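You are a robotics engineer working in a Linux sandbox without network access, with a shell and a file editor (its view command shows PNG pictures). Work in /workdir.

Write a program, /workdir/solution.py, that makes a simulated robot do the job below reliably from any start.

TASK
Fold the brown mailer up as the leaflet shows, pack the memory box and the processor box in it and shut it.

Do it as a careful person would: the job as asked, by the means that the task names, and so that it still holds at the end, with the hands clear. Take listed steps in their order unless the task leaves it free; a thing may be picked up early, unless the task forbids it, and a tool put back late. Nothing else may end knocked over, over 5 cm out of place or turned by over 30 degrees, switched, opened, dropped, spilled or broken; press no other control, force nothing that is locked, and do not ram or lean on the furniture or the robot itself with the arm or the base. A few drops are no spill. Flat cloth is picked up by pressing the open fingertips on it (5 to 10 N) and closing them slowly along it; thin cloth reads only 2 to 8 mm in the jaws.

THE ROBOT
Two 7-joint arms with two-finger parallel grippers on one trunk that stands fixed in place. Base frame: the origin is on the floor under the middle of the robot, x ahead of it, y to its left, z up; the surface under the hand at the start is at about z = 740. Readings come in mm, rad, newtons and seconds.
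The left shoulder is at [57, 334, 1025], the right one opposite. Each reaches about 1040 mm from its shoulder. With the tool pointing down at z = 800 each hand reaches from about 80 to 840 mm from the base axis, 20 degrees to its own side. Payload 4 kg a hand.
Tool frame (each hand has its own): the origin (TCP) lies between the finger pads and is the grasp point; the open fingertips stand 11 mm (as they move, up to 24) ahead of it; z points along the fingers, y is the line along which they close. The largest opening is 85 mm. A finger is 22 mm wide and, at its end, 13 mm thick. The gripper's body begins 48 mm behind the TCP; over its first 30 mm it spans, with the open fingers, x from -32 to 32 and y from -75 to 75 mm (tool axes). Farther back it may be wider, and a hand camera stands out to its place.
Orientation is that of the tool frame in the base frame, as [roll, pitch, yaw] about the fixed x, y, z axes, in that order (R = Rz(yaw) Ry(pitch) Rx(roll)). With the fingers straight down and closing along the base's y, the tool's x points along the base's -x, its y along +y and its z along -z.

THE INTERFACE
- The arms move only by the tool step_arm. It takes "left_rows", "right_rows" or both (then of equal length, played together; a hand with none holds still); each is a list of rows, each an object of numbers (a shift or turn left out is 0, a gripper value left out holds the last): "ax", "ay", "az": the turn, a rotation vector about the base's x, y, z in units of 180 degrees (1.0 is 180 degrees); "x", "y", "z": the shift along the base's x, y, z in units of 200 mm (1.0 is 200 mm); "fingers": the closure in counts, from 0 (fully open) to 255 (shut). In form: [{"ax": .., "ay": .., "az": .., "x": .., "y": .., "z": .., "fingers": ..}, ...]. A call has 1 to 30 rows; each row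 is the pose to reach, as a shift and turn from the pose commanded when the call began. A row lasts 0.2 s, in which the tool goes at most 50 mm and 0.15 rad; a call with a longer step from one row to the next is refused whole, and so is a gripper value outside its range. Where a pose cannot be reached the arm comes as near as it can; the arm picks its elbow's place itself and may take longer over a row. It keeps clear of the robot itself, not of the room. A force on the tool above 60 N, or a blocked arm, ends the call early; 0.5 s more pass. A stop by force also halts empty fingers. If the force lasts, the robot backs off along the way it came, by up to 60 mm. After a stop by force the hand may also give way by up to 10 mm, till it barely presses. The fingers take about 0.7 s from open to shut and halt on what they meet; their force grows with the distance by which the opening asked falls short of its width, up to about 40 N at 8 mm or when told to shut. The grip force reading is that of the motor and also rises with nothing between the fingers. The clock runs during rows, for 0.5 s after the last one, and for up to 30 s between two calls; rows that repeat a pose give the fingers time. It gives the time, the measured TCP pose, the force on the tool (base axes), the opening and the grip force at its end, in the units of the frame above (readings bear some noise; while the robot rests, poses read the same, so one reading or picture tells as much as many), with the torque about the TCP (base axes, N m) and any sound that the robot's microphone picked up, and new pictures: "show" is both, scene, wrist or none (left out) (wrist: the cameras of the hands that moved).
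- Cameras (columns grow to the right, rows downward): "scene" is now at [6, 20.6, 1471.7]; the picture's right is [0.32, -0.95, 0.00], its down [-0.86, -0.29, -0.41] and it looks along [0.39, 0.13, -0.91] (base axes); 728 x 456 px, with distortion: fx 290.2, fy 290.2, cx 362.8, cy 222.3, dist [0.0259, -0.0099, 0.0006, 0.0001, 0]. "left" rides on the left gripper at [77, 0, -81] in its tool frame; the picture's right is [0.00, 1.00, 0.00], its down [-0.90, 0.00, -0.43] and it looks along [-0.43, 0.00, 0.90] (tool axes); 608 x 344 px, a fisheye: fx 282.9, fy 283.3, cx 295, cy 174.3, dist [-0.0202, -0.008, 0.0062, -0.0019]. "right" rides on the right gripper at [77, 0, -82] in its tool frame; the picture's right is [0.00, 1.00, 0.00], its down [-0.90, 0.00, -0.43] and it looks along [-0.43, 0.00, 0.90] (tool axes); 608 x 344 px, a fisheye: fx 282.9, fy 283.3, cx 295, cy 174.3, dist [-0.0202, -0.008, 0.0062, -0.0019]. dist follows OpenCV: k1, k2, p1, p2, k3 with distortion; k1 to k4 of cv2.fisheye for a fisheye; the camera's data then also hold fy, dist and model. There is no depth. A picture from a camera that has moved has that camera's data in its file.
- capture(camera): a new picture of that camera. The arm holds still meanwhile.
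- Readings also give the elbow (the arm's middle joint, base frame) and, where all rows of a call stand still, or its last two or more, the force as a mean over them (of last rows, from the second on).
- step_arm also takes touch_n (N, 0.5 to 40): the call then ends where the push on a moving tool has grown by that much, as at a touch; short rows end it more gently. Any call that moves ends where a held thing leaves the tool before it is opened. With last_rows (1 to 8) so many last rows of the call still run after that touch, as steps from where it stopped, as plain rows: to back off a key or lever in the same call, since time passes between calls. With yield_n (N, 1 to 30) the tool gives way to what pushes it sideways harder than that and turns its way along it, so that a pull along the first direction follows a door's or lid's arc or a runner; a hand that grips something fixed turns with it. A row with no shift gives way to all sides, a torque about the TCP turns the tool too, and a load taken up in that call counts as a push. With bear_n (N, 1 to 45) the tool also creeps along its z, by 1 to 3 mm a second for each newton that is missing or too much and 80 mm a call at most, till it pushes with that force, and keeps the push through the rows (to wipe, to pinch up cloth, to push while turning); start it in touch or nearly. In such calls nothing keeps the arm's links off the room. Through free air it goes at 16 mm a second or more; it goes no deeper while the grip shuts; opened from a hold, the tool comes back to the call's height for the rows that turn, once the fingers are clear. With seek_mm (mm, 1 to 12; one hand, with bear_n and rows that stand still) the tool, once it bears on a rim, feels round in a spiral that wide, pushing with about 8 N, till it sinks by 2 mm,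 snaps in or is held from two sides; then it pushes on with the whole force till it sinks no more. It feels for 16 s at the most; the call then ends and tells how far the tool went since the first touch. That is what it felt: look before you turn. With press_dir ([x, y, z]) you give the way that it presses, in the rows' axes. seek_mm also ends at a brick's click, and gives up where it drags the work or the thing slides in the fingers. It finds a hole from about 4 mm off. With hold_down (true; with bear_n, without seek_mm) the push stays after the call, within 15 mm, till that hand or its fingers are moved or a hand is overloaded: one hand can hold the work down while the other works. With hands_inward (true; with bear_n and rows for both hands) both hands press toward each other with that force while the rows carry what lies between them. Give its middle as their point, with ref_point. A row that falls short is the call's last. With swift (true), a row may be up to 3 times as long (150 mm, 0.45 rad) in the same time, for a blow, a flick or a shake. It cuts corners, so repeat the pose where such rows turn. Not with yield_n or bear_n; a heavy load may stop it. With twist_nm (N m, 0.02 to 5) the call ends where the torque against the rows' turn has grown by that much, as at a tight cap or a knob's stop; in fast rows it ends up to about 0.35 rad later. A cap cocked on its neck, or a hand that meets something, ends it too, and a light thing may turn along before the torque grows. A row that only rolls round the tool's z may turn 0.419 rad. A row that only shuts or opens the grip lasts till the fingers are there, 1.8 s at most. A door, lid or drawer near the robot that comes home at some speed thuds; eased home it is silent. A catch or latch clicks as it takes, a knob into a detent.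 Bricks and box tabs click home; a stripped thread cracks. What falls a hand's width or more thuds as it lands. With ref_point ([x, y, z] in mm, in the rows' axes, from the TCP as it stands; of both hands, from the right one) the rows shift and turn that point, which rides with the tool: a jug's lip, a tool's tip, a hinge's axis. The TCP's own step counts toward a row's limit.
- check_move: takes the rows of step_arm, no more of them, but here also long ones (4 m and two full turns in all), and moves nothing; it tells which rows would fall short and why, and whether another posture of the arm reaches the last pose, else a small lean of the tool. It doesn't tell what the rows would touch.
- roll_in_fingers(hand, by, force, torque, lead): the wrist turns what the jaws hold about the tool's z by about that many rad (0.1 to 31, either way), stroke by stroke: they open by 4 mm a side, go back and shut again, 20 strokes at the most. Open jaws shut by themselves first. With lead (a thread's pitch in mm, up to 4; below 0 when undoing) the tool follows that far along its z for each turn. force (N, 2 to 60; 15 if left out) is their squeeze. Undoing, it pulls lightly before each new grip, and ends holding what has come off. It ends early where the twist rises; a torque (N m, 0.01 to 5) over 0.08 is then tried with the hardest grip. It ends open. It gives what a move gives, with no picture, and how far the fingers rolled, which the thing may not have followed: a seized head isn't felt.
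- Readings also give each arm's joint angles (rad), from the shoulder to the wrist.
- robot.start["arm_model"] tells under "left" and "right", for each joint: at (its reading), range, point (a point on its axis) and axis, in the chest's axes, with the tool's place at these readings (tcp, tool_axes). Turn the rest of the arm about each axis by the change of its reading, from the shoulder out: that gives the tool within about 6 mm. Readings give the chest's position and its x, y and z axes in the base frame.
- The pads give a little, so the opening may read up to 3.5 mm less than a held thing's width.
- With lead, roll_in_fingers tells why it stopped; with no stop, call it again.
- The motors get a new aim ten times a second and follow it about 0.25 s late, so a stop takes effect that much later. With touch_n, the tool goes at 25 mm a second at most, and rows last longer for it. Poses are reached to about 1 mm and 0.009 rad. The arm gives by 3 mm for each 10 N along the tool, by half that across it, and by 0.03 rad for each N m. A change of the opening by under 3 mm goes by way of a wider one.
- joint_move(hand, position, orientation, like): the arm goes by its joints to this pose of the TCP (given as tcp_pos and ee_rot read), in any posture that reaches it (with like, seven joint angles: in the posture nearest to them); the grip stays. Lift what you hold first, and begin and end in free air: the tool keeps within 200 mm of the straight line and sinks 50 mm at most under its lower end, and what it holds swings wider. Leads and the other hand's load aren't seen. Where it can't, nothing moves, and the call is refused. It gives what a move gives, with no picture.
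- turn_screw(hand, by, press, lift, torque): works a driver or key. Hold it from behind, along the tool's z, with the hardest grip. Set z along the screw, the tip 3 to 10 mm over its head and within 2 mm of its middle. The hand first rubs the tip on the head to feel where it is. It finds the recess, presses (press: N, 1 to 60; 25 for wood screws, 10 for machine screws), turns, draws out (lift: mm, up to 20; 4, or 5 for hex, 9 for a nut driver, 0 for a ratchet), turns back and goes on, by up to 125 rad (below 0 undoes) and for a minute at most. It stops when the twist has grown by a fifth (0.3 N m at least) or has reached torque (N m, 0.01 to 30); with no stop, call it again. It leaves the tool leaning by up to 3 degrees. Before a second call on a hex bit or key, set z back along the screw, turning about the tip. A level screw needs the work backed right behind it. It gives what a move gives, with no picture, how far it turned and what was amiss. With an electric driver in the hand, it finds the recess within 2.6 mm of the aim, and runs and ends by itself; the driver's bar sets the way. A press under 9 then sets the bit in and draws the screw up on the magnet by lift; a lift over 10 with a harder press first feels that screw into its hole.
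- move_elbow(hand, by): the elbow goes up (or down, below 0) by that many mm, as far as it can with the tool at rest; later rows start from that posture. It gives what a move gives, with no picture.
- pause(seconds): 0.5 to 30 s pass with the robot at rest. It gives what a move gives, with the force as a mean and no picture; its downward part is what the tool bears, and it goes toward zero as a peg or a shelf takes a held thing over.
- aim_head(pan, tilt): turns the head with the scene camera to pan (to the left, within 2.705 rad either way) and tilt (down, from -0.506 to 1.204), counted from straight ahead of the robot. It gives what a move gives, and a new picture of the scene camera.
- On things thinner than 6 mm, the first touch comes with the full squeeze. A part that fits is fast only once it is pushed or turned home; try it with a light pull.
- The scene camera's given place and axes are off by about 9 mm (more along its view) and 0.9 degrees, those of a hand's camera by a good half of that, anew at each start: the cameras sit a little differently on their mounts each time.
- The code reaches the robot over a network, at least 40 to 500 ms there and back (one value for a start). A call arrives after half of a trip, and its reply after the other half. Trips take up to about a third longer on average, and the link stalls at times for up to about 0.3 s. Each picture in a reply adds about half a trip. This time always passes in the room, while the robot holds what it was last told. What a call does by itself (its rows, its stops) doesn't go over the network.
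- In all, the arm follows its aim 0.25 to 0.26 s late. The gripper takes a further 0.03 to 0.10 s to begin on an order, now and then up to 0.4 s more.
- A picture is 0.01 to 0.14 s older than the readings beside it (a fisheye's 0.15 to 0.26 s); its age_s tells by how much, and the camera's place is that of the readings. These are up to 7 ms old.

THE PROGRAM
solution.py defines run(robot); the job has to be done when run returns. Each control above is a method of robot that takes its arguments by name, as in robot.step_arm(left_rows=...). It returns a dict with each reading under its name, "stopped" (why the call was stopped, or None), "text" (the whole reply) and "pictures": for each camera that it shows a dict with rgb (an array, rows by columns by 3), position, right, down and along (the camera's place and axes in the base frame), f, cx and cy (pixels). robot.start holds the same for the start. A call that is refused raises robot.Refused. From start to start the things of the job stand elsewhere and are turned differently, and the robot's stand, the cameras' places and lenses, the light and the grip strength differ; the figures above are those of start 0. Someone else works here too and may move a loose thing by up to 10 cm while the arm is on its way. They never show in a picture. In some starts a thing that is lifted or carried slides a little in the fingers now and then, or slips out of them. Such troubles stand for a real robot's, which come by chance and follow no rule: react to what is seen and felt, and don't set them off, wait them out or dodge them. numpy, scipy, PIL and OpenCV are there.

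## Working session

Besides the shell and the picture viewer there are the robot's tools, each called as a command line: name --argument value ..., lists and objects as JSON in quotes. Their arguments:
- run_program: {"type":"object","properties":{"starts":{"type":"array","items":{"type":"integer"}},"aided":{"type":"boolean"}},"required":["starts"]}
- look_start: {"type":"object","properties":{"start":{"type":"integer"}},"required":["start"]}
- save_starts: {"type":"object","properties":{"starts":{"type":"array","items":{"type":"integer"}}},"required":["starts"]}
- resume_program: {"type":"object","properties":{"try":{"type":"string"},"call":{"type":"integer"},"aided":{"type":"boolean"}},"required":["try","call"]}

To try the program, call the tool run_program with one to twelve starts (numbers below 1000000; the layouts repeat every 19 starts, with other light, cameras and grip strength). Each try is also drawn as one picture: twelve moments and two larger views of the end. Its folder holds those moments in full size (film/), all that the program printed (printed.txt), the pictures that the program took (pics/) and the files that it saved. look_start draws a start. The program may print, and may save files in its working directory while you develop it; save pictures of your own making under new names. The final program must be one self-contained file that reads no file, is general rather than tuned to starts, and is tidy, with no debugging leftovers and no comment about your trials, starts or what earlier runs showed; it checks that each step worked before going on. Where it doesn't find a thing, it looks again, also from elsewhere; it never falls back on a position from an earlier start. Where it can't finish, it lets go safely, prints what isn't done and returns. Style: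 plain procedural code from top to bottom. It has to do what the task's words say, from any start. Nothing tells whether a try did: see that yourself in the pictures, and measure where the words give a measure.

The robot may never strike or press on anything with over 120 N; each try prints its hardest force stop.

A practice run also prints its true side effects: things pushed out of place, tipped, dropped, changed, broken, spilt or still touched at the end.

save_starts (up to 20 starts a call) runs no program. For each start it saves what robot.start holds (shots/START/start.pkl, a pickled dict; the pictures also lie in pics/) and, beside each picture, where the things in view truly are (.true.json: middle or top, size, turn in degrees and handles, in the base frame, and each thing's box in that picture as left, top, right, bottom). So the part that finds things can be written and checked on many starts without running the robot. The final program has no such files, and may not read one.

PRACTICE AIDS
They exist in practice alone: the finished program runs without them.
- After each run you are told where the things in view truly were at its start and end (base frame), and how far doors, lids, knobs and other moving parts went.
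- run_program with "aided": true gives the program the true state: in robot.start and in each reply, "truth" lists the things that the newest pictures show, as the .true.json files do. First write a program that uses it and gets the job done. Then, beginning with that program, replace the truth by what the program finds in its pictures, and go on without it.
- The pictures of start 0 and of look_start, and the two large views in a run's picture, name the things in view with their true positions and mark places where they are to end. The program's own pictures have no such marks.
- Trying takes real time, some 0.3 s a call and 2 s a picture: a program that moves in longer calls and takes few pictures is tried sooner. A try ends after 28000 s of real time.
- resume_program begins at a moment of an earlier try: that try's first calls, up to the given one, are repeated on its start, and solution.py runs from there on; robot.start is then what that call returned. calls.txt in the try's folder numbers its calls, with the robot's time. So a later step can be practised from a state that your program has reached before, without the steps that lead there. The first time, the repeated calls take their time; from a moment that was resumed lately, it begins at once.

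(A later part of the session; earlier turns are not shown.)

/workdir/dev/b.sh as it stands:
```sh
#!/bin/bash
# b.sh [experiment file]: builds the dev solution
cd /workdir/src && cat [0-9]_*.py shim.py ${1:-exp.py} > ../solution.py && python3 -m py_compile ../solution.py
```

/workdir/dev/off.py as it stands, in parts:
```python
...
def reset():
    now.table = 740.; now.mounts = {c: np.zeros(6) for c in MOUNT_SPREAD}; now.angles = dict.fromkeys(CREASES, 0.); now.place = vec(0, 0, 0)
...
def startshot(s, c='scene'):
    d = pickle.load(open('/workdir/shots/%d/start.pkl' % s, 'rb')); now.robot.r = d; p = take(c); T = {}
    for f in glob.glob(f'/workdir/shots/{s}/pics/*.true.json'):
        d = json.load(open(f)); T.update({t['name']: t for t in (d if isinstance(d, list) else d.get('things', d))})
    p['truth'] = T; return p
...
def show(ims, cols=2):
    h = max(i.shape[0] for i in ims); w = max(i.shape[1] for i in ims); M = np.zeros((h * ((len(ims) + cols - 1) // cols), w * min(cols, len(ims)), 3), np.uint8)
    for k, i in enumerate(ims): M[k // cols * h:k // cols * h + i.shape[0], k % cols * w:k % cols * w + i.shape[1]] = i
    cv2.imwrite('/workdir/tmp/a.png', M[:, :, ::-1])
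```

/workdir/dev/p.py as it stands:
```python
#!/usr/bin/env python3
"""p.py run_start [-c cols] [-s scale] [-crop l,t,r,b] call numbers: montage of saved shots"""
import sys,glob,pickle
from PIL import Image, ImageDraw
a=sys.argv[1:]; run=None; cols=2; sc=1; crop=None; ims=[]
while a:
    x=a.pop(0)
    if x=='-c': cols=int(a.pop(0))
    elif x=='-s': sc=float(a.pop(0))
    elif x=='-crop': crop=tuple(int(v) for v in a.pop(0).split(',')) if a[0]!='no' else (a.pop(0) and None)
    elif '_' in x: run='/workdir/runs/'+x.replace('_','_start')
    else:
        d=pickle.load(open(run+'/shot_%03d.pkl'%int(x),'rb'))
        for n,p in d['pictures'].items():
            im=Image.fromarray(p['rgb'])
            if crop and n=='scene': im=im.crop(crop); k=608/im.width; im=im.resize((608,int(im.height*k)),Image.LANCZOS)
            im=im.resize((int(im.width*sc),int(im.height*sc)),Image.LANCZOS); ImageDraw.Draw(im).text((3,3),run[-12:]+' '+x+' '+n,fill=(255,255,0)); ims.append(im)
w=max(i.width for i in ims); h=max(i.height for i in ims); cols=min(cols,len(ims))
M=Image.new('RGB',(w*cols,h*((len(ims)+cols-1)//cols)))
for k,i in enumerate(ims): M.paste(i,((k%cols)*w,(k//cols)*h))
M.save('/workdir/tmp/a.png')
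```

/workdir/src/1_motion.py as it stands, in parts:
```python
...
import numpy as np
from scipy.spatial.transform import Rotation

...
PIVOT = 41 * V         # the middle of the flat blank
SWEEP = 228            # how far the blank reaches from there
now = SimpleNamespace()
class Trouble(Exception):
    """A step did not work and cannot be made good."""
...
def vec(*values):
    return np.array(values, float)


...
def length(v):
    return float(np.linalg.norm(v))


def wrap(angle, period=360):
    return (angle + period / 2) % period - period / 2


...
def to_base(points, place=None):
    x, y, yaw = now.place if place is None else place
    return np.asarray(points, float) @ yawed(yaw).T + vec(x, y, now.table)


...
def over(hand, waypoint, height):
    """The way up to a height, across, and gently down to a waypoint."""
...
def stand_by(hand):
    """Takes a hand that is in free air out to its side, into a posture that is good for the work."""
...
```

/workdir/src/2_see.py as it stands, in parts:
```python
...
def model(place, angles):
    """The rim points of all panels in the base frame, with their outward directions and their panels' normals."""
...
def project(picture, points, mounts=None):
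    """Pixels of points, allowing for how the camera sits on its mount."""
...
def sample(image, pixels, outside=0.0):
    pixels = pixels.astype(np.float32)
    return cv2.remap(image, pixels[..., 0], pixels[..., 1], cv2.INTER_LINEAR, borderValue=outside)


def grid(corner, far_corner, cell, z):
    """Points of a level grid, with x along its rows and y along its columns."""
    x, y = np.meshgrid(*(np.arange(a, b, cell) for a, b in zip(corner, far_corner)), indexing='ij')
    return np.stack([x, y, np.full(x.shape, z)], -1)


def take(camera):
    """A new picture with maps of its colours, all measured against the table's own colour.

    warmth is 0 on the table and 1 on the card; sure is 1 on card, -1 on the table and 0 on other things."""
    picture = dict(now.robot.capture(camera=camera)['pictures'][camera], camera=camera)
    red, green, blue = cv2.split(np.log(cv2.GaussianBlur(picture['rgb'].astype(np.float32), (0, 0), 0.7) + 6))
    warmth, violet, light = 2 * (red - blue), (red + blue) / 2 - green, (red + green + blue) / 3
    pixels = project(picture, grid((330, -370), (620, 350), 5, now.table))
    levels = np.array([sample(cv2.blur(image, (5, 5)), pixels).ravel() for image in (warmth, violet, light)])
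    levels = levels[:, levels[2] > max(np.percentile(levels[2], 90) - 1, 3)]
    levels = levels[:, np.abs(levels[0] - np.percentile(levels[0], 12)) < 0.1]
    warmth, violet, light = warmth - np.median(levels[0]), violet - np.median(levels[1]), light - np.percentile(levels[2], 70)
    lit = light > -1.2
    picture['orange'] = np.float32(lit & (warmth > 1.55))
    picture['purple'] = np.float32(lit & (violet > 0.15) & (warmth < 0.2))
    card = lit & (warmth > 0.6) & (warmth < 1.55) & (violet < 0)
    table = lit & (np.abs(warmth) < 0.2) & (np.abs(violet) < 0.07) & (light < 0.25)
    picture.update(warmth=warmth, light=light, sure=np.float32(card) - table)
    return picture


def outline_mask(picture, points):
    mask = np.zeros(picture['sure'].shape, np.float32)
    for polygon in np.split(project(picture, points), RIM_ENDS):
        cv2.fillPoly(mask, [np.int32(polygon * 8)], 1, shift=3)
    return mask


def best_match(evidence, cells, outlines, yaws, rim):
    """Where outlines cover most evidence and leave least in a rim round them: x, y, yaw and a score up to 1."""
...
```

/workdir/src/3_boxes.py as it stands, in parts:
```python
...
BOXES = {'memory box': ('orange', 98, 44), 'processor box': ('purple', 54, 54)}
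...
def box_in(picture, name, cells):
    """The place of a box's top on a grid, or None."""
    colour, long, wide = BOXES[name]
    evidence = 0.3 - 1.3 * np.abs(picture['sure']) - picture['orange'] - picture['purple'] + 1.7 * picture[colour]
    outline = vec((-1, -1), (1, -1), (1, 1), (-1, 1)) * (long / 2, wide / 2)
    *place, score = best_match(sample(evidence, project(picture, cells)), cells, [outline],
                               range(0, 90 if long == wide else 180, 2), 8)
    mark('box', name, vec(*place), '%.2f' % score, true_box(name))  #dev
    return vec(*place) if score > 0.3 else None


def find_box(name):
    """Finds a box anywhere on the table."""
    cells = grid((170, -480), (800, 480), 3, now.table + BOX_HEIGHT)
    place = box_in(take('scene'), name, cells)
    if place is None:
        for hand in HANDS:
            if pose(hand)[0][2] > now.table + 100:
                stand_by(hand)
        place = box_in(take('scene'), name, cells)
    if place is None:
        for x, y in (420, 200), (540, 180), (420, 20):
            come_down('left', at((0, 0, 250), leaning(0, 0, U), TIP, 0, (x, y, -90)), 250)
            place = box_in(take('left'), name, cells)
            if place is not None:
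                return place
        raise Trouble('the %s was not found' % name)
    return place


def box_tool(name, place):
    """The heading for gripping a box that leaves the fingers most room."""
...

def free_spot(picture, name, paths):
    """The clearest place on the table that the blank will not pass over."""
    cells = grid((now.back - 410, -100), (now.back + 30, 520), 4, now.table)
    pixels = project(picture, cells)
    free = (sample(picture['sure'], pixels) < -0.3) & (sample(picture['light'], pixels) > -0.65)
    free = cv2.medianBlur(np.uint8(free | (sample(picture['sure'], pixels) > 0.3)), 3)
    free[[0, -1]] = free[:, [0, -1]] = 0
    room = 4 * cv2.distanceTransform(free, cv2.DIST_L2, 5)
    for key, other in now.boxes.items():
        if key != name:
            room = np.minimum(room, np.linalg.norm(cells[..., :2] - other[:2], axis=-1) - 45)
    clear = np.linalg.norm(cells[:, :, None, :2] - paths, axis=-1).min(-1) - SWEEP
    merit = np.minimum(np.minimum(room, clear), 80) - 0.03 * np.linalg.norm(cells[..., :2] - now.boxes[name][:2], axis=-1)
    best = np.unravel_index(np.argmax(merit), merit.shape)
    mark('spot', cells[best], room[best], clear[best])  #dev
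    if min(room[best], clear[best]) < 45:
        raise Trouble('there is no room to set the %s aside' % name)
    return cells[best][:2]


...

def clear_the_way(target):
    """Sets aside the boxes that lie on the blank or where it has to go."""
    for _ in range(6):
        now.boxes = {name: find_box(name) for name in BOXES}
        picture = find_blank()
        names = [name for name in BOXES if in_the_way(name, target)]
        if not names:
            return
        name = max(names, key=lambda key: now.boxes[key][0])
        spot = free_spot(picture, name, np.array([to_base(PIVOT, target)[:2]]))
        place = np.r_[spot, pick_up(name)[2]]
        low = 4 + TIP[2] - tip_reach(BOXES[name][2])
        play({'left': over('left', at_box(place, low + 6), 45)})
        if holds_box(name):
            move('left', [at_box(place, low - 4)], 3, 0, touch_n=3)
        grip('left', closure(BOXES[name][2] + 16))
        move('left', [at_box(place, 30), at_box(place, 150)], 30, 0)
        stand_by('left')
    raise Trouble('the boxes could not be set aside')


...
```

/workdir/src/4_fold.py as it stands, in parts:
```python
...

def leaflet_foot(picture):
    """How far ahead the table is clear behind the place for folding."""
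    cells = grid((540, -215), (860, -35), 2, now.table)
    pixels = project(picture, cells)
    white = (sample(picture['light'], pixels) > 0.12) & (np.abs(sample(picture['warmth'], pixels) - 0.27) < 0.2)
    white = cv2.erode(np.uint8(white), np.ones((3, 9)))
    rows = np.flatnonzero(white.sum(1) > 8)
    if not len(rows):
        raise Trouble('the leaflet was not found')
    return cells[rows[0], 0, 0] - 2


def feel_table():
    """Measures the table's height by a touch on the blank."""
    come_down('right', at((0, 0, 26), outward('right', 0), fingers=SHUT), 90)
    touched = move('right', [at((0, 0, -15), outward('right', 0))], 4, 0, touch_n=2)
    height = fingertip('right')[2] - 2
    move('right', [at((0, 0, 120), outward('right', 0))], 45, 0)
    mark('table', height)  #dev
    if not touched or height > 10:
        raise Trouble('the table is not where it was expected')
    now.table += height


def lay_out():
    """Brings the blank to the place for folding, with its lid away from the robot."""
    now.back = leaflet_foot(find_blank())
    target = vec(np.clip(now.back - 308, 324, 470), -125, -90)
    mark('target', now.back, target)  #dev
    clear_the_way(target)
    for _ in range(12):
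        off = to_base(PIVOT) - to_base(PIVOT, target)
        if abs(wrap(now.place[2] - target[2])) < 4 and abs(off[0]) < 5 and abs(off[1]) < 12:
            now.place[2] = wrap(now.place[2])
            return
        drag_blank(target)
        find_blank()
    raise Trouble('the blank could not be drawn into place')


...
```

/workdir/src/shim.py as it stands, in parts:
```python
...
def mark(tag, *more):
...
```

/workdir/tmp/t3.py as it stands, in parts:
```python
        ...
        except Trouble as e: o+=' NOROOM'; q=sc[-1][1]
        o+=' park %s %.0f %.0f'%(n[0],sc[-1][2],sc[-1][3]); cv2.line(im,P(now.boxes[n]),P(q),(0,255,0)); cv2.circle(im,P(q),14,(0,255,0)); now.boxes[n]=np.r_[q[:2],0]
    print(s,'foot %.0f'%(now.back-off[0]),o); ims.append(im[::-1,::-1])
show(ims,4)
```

View /workdir/tmp/a.png

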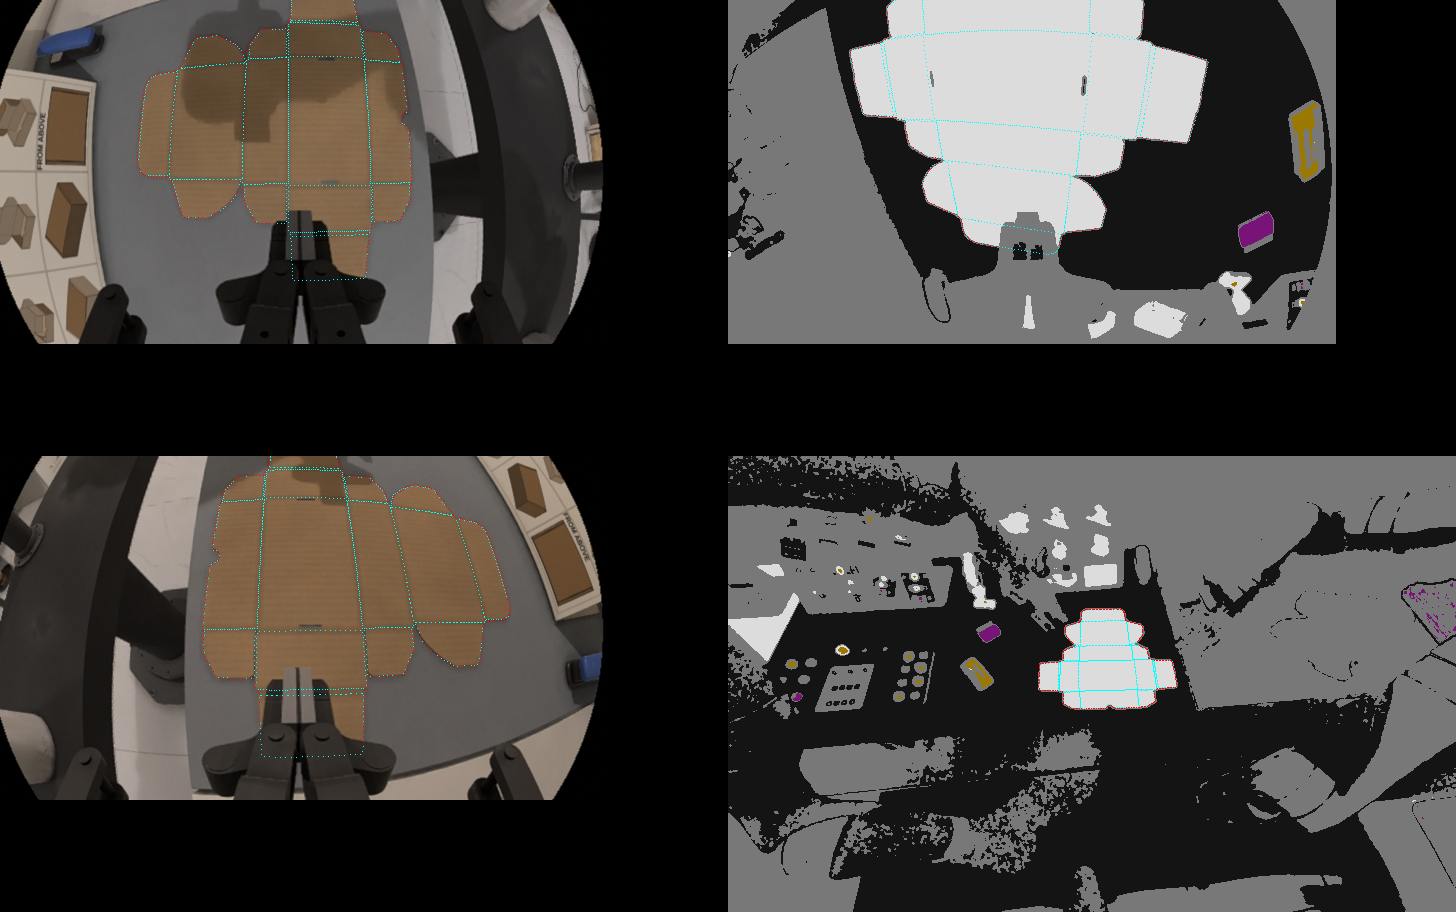

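```bash
cd /workdir && cat > tmp/t4.py <<'E'
exec(open('/workdir/dev/off.py').read())
ims=[]
for s in range(19):
    reset(); p=startshot(s)
    px=project(p,grid((560,-235),(860,-15),2,740))[::-1,::-1]
    a=cv2.remap(p['rgb'],*np.float32(px).transpose(2,0,1),1)
    w=np.uint8(np.clip(sample(cv2.blur(p['warmth'],(3,1)),px)*400+60,0,255))
    ims.append(np.hstack([a,np.dstack([w]*3)]))
show(ims,5)
E
python3 tmp/t4.py
```

```text
(no output)
```

View /workdir/tmp/a.png

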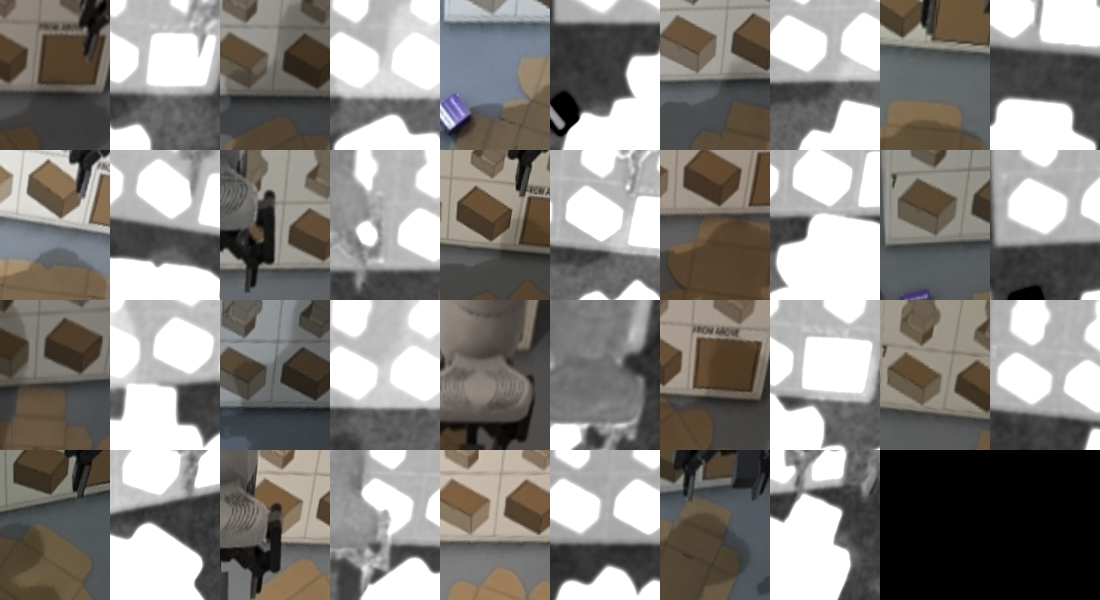

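```bash
cd /workdir && python3 - <<'E'
s=open('src/4_fold.py').read()
a=s.index('def leaflet_foot'); b=s.index('def feel_table')
s=s[:a]+'''def leaflet_foot(picture):
    """How far ahead the table is clear behind the place for folding."""
    cells = grid((500, -205), (900, -65), 2, now.table)
    pixels = project(picture, cells)
    clear = (sample(picture['warmth'], pixels) < 0.21) | (sample(outline_mask(picture, model(now.place, now.angles)[0]), pixels) > 0)
    clear = cv2.morphologyEx(np.uint8(clear), cv2.MORPH_OPEN, np.ones((3, 7)))
    return float(np.median((clear * cells[..., 0]).max(0)))


'''+s[b:]
s=s.replace("now.back - 308, 324, 470","now.back - 306, 324, 470")
open('src/4_fold.py','w').write(s)
E
python3 tmp/t3.py | cut -c1-12 | tr '\n' ';'
```

```text
0 foot 669  ;1 foot 652  ;2 foot 816  ;3 foot 697  ;4 foot 750  ;5 foot 716  ;6 foot 625  ;7 foot 675  ;8 foot 709  ;9 foot 657  ;10 foot 660 ;11 foot 638 ;12 foot 918 ;13 foot 649 ;14 foot 640 ;15 foot 751 ;16 foot 664 ;17 foot 693 ;18 foot 893 ;
```

View /workdir/tmp/a.png

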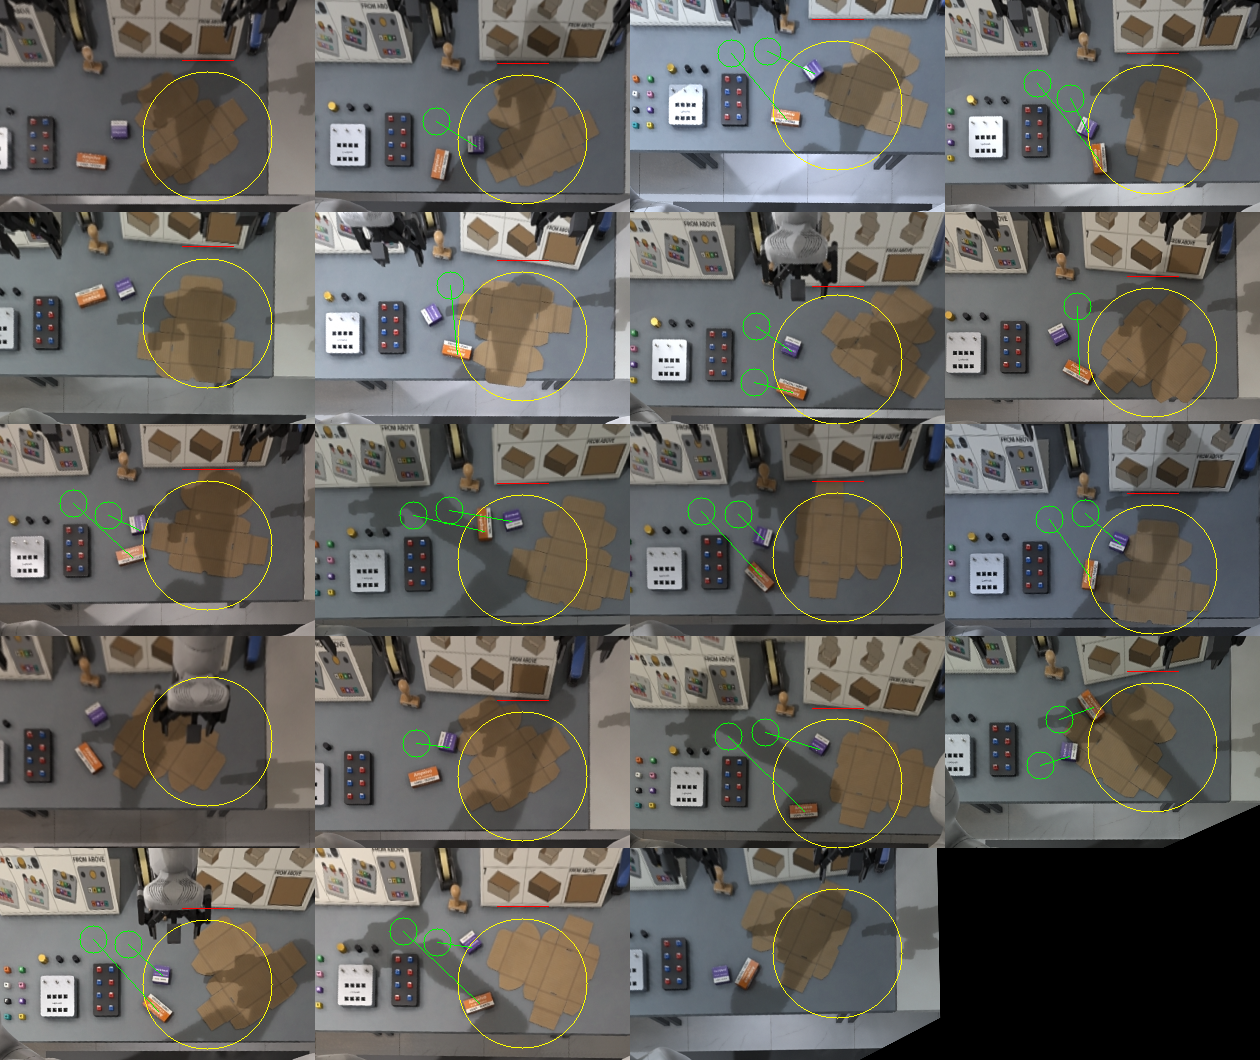

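```bash
cd /workdir && python3 - <<'E'
s=open('src/2_see.py').read()
s=s.replace("picture['orange'] = np.float32(lit & (warmth > 1.55))","picture['orange'] = np.float32(lit & (warmth > 1.42) & (np.abs(violet) < 0.16))")
s=s.replace("card = lit & (warmth > 0.6) & (warmth < 1.55)","card = lit & (warmth > 0.6) & (warmth < 1.42)")
open('src/2_see.py','w').write(s)
s=open('src/3_boxes.py').read()
s=s.replace('''    evidence = 0.3 - 1.3 * np.abs(picture['sure']) - picture['orange'] - picture['purple'] + 1.7 * picture[colour]
''','''    pixels, cell = project(picture, cells), cells[1, 0, 0] - cells[0, 0, 0]
    coloured = np.uint8(sample(picture[colour], pixels) > 0.5)
    near = cv2.dilate(coloured, np.ones((2 * int(18 / cell) + 1,) * 2))
    coloured = cv2.morphologyEx(coloured, cv2.MORPH_CLOSE, np.ones((2 * int(7 / cell) + 1,) * 2))
    plain = sample(np.abs(picture['sure']) + picture['orange'] + picture['purple'], pixels)
    evidence = np.where(coloured, 1, np.where(near, 0.3 - 1.3 * plain, -1))
''')
s=s.replace('''best_match(sample(evidence, project(picture, cells)), cells, [outline],
                               range(0, 90 if long == wide else 180, 2), 8)''','''best_match(evidence, cells, [outline], range(0, 90 if long == wide else 180, 2), 8)''')
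s=s.replace("if score > 0.3 else None","if score > 0.4 else None")
a=s.index('def free_spot'); b=s.index('def clear_the_way')
s=s[:a]+'''def off_the_way(points, target):
    """How far points lie from all that the blank passes over as it slides to the target and turns there."""
    middle, rim = to_base(PIVOT, target), model(now.place, now.angles)[0]
    passed = np.concatenate([rim + (middle - to_base(PIVOT)) * t for t in np.linspace(0, 1, 12)])
    return np.minimum(np.linalg.norm(points - middle, axis=-1) - SWEEP, KDTree(passed).query(points)[0])


def in_the_way(name, target):
    _, long, wide = BOXES[name]
    corners = to_base([(u * long / 2, v * wide / 2, 0) for u in (-1, 0, 1) for v in (-1, 0, 1)], now.boxes[name])
    return off_the_way(corners, target).min() < 15


def free_spot(picture, name, target):
    """A clear place on the table that the blank will not pass over."""
    cells = grid((now.back - 410, -100), (now.back + 30, 520), 4, now.table)
    pixels = project(picture, cells)
    free = cv2.medianBlur(np.uint8((sample(picture['sure'], pixels) < -0.3) & (sample(picture['light'], pixels) > -0.7)), 3)
    free[np.linalg.norm(cells[..., :2] - now.boxes[name][:2], axis=-1) < length(BOXES[name][1:]) / 2 + 12] = 1
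    free[[0, -1]] = free[:, [0, -1]] = 0
    room = np.minimum(4 * cv2.distanceTransform(free, cv2.DIST_L2, 5), off_the_way(cells, target))
    merit = np.minimum(room, 80) - 0.03 * np.linalg.norm(cells[..., :2] - now.boxes[name][:2], axis=-1)
    best = np.unravel_index(np.argmax(merit), merit.shape)
    mark('spot', cells[best], room[best])  #dev
    if room[best] < 50:
        raise Trouble('there is no room to set the %s aside' % name)
    return cells[best][:2]


'''+s[b:]
s=s.replace("free_spot(picture, name, np.array([to_base(PIVOT, target)[:2]]))","free_spot(picture, name, target)")
open('src/3_boxes.py','w').write(s)
s=open('src/1_motion.py').read()
s=s.replace("from scipy.spatial.transform","from scipy.spatial import KDTree\nfrom scipy.spatial.transform")
open('src/1_motion.py','w').write(s)
s=open('tmp/t3.py').read()
s=s.replace("np.array([to_base(PIVOT, target)[:2]])","target").replace("' park %s %.0f %.0f'%(n[0],sc[-1][2],sc[-1][3])","' park %s %.0f'%(n[0],sc[-1][2])")
s=s.replace("    print(s,'foot","""    q=startshot(s,'left')
    for n in BOXES:
        c=vec(*T[n]['centre'][:2]); box_in(q,n,grid(c-150,c+150,1.5,758)); e=sc[-1][2]-(*c,T[n]['yaw']); e[2]=wrap(e[2],90); o+=' L%s %s'%(e.round(),sc[-1][3])
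    print(s,'foot""")
open('tmp/t3.py','w').write(s)
E
python3 tmp/t3.py; bash dev/b.sh
```

```text
0 foot 669  [  2.5 -11.4  -2.3] 0.47 [-5.5 -4.4  3.7] 0.65 L[16. -2.  2.] 0.49 L[6. 4. 0.] 0.79
1 foot 652  [-0.4  2.4 -0.5] 0.54 [ 1.6 -1.6 -0.5] 0.65 park p 80 L[-150.  148.  -45.] -0.02 L[ 21. -12.  27.] 0.15
2 foot 816  [ 1.5 -8.6 -0.2] 0.47 [ 2.5 -8.6 -2.2] 0.56 park p 81 park m 82 L[ 2. -4.  1.] 0.74 L[-2. -4.  3.] 0.63
3 foot 697  [-6.2 -0.4  2.9] 0.60 [-10.2   0.6   0.9] 0.70 park p 81 park m 81 L[ 44.   3. -19.] 0.02 L[ 3. -2.  1.] 0.81
4 foot 750  [-13.3 -10.5   1.2] 0.59 [ 2.7 -1.5  1.2] 0.65 L[-6. -4.  1.] 0.65 L[-2.  2. -1.] 0.65
5 foot 716  [-3.1 -5.2  1.5] 0.62 [ -8.1 -14.2  -0.5] 0.65 park m 83 L[-8.  0.  1.] 0.69 L[-8.  0.  1.] 0.79
6 foot 625  [0.8 0.9 1.3] 0.66 [-2.2  0.9 -2.7] 0.68 park p 80 park m 80 L[ 2. -2. -1.] 0.56 L[-2.  0.  3.] 0.77
7 foot 675  [ 0.2 -2.5 -3.2] 0.59 [-10.8  -7.5  -1.2] 0.75 park m 80 L[16. 15. -5.] 0.05 L[-4. -6.  1.] 0.80
8 foot 709  [-247.8 -618.6   35.5] -0.04 [-10.8  -2.6   2.5] 0.62 L[-3. -3.  0.] 0.75 L[-4. -4.  1.] 0.75
9 foot 657  [ 6.9 11.6  2.6] 0.58 [ 6.9  9.6 -2.4] 0.63 park p 81 park m 81 L[-2. 34. -3.] 0.67 L[-4. 44. -2.] 0.66
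10 foot 660  [6.4 0.6 2.5] 0.53 [ 2.4  3.6 -0.5] 0.64 park p 81 park m 76 L[-150.  148.  -11.] -0.02 L[-4.  6.  0.] 0.80
11 foot 638  [-3.5 -2.3 -2.8] 0.58 [-0.5 -6.3  5.2] 0.62 park p 81 park m 80 L[ 34. -10.   1.] 0.16 L[ 4.  3. -1.] 0.74
12 foot 918  [-4.3 -5.1 -0.2] 0.57 [-9.3 -7.1  1.8] 0.69 L[2. 8. 0.] 0.67 L[-8. 10.  0.] 0.72
13 foot 649  [-4.3  2.7  0.5] 0.55 [-8.3  1.7 -0.5] 0.62 park p 82 L[-2.  3. -1.] 0.75 L[-8.  3.  0.] 0.77
14 foot 640  [ 4.2 -2.  -1.9] 0.60 [-11.8  -3.   -5.9] 0.69 park p 80 park m 80 L[-150.  148.   29.] -0.02 L[-6.  2. -1.] 0.65
15 foot 751  [-11.6  -6.8  -5.9] 0.53 [-7.6  1.2  0.1] 0.63 park m 81 park p 80 L[6. 0. 4.] 0.60 L[ 6.  9. -2.] 0.74
16 foot 664  [-7.9  1.4  4.5] 0.63 [ 3.1 -0.6  0.5] 0.63 park p 81 park m 81 L[-4. -4.  2.] 0.56 L[-2. -3.  2.] 0.76
17 foot 693  [11.4  0.8  1.3] 0.56 [-2.6 -2.2 -1.7] 0.68 park p 81 park m 80 L[ 8. 32.  3.] 0.57 L[-10.  22.  -6.] 0.59
18 foot 893  [-12.1 -10.4  -3.7] 0.52 [ -4.1 -10.4  -0.7] 0.63 L[ 4. -6.  4.] 0.61 L[  4. -10.   3.] 0.77
```

```bash
cd /workdir && python3 - <<'E'
s=open('src/3_boxes.py').read()
s=s.replace('''            if place is not None:
                return place
        raise Trouble('the %s was not found' % name)
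    return place
''','''            if place is not None:
                break
        stand_by('left')
    if place is None:
        raise Trouble('the %s was not found' % name)
    return place
''')
open('src/3_boxes.py','w').write(s)
E
bash dev/b.sh
```

```text
(no output)
```

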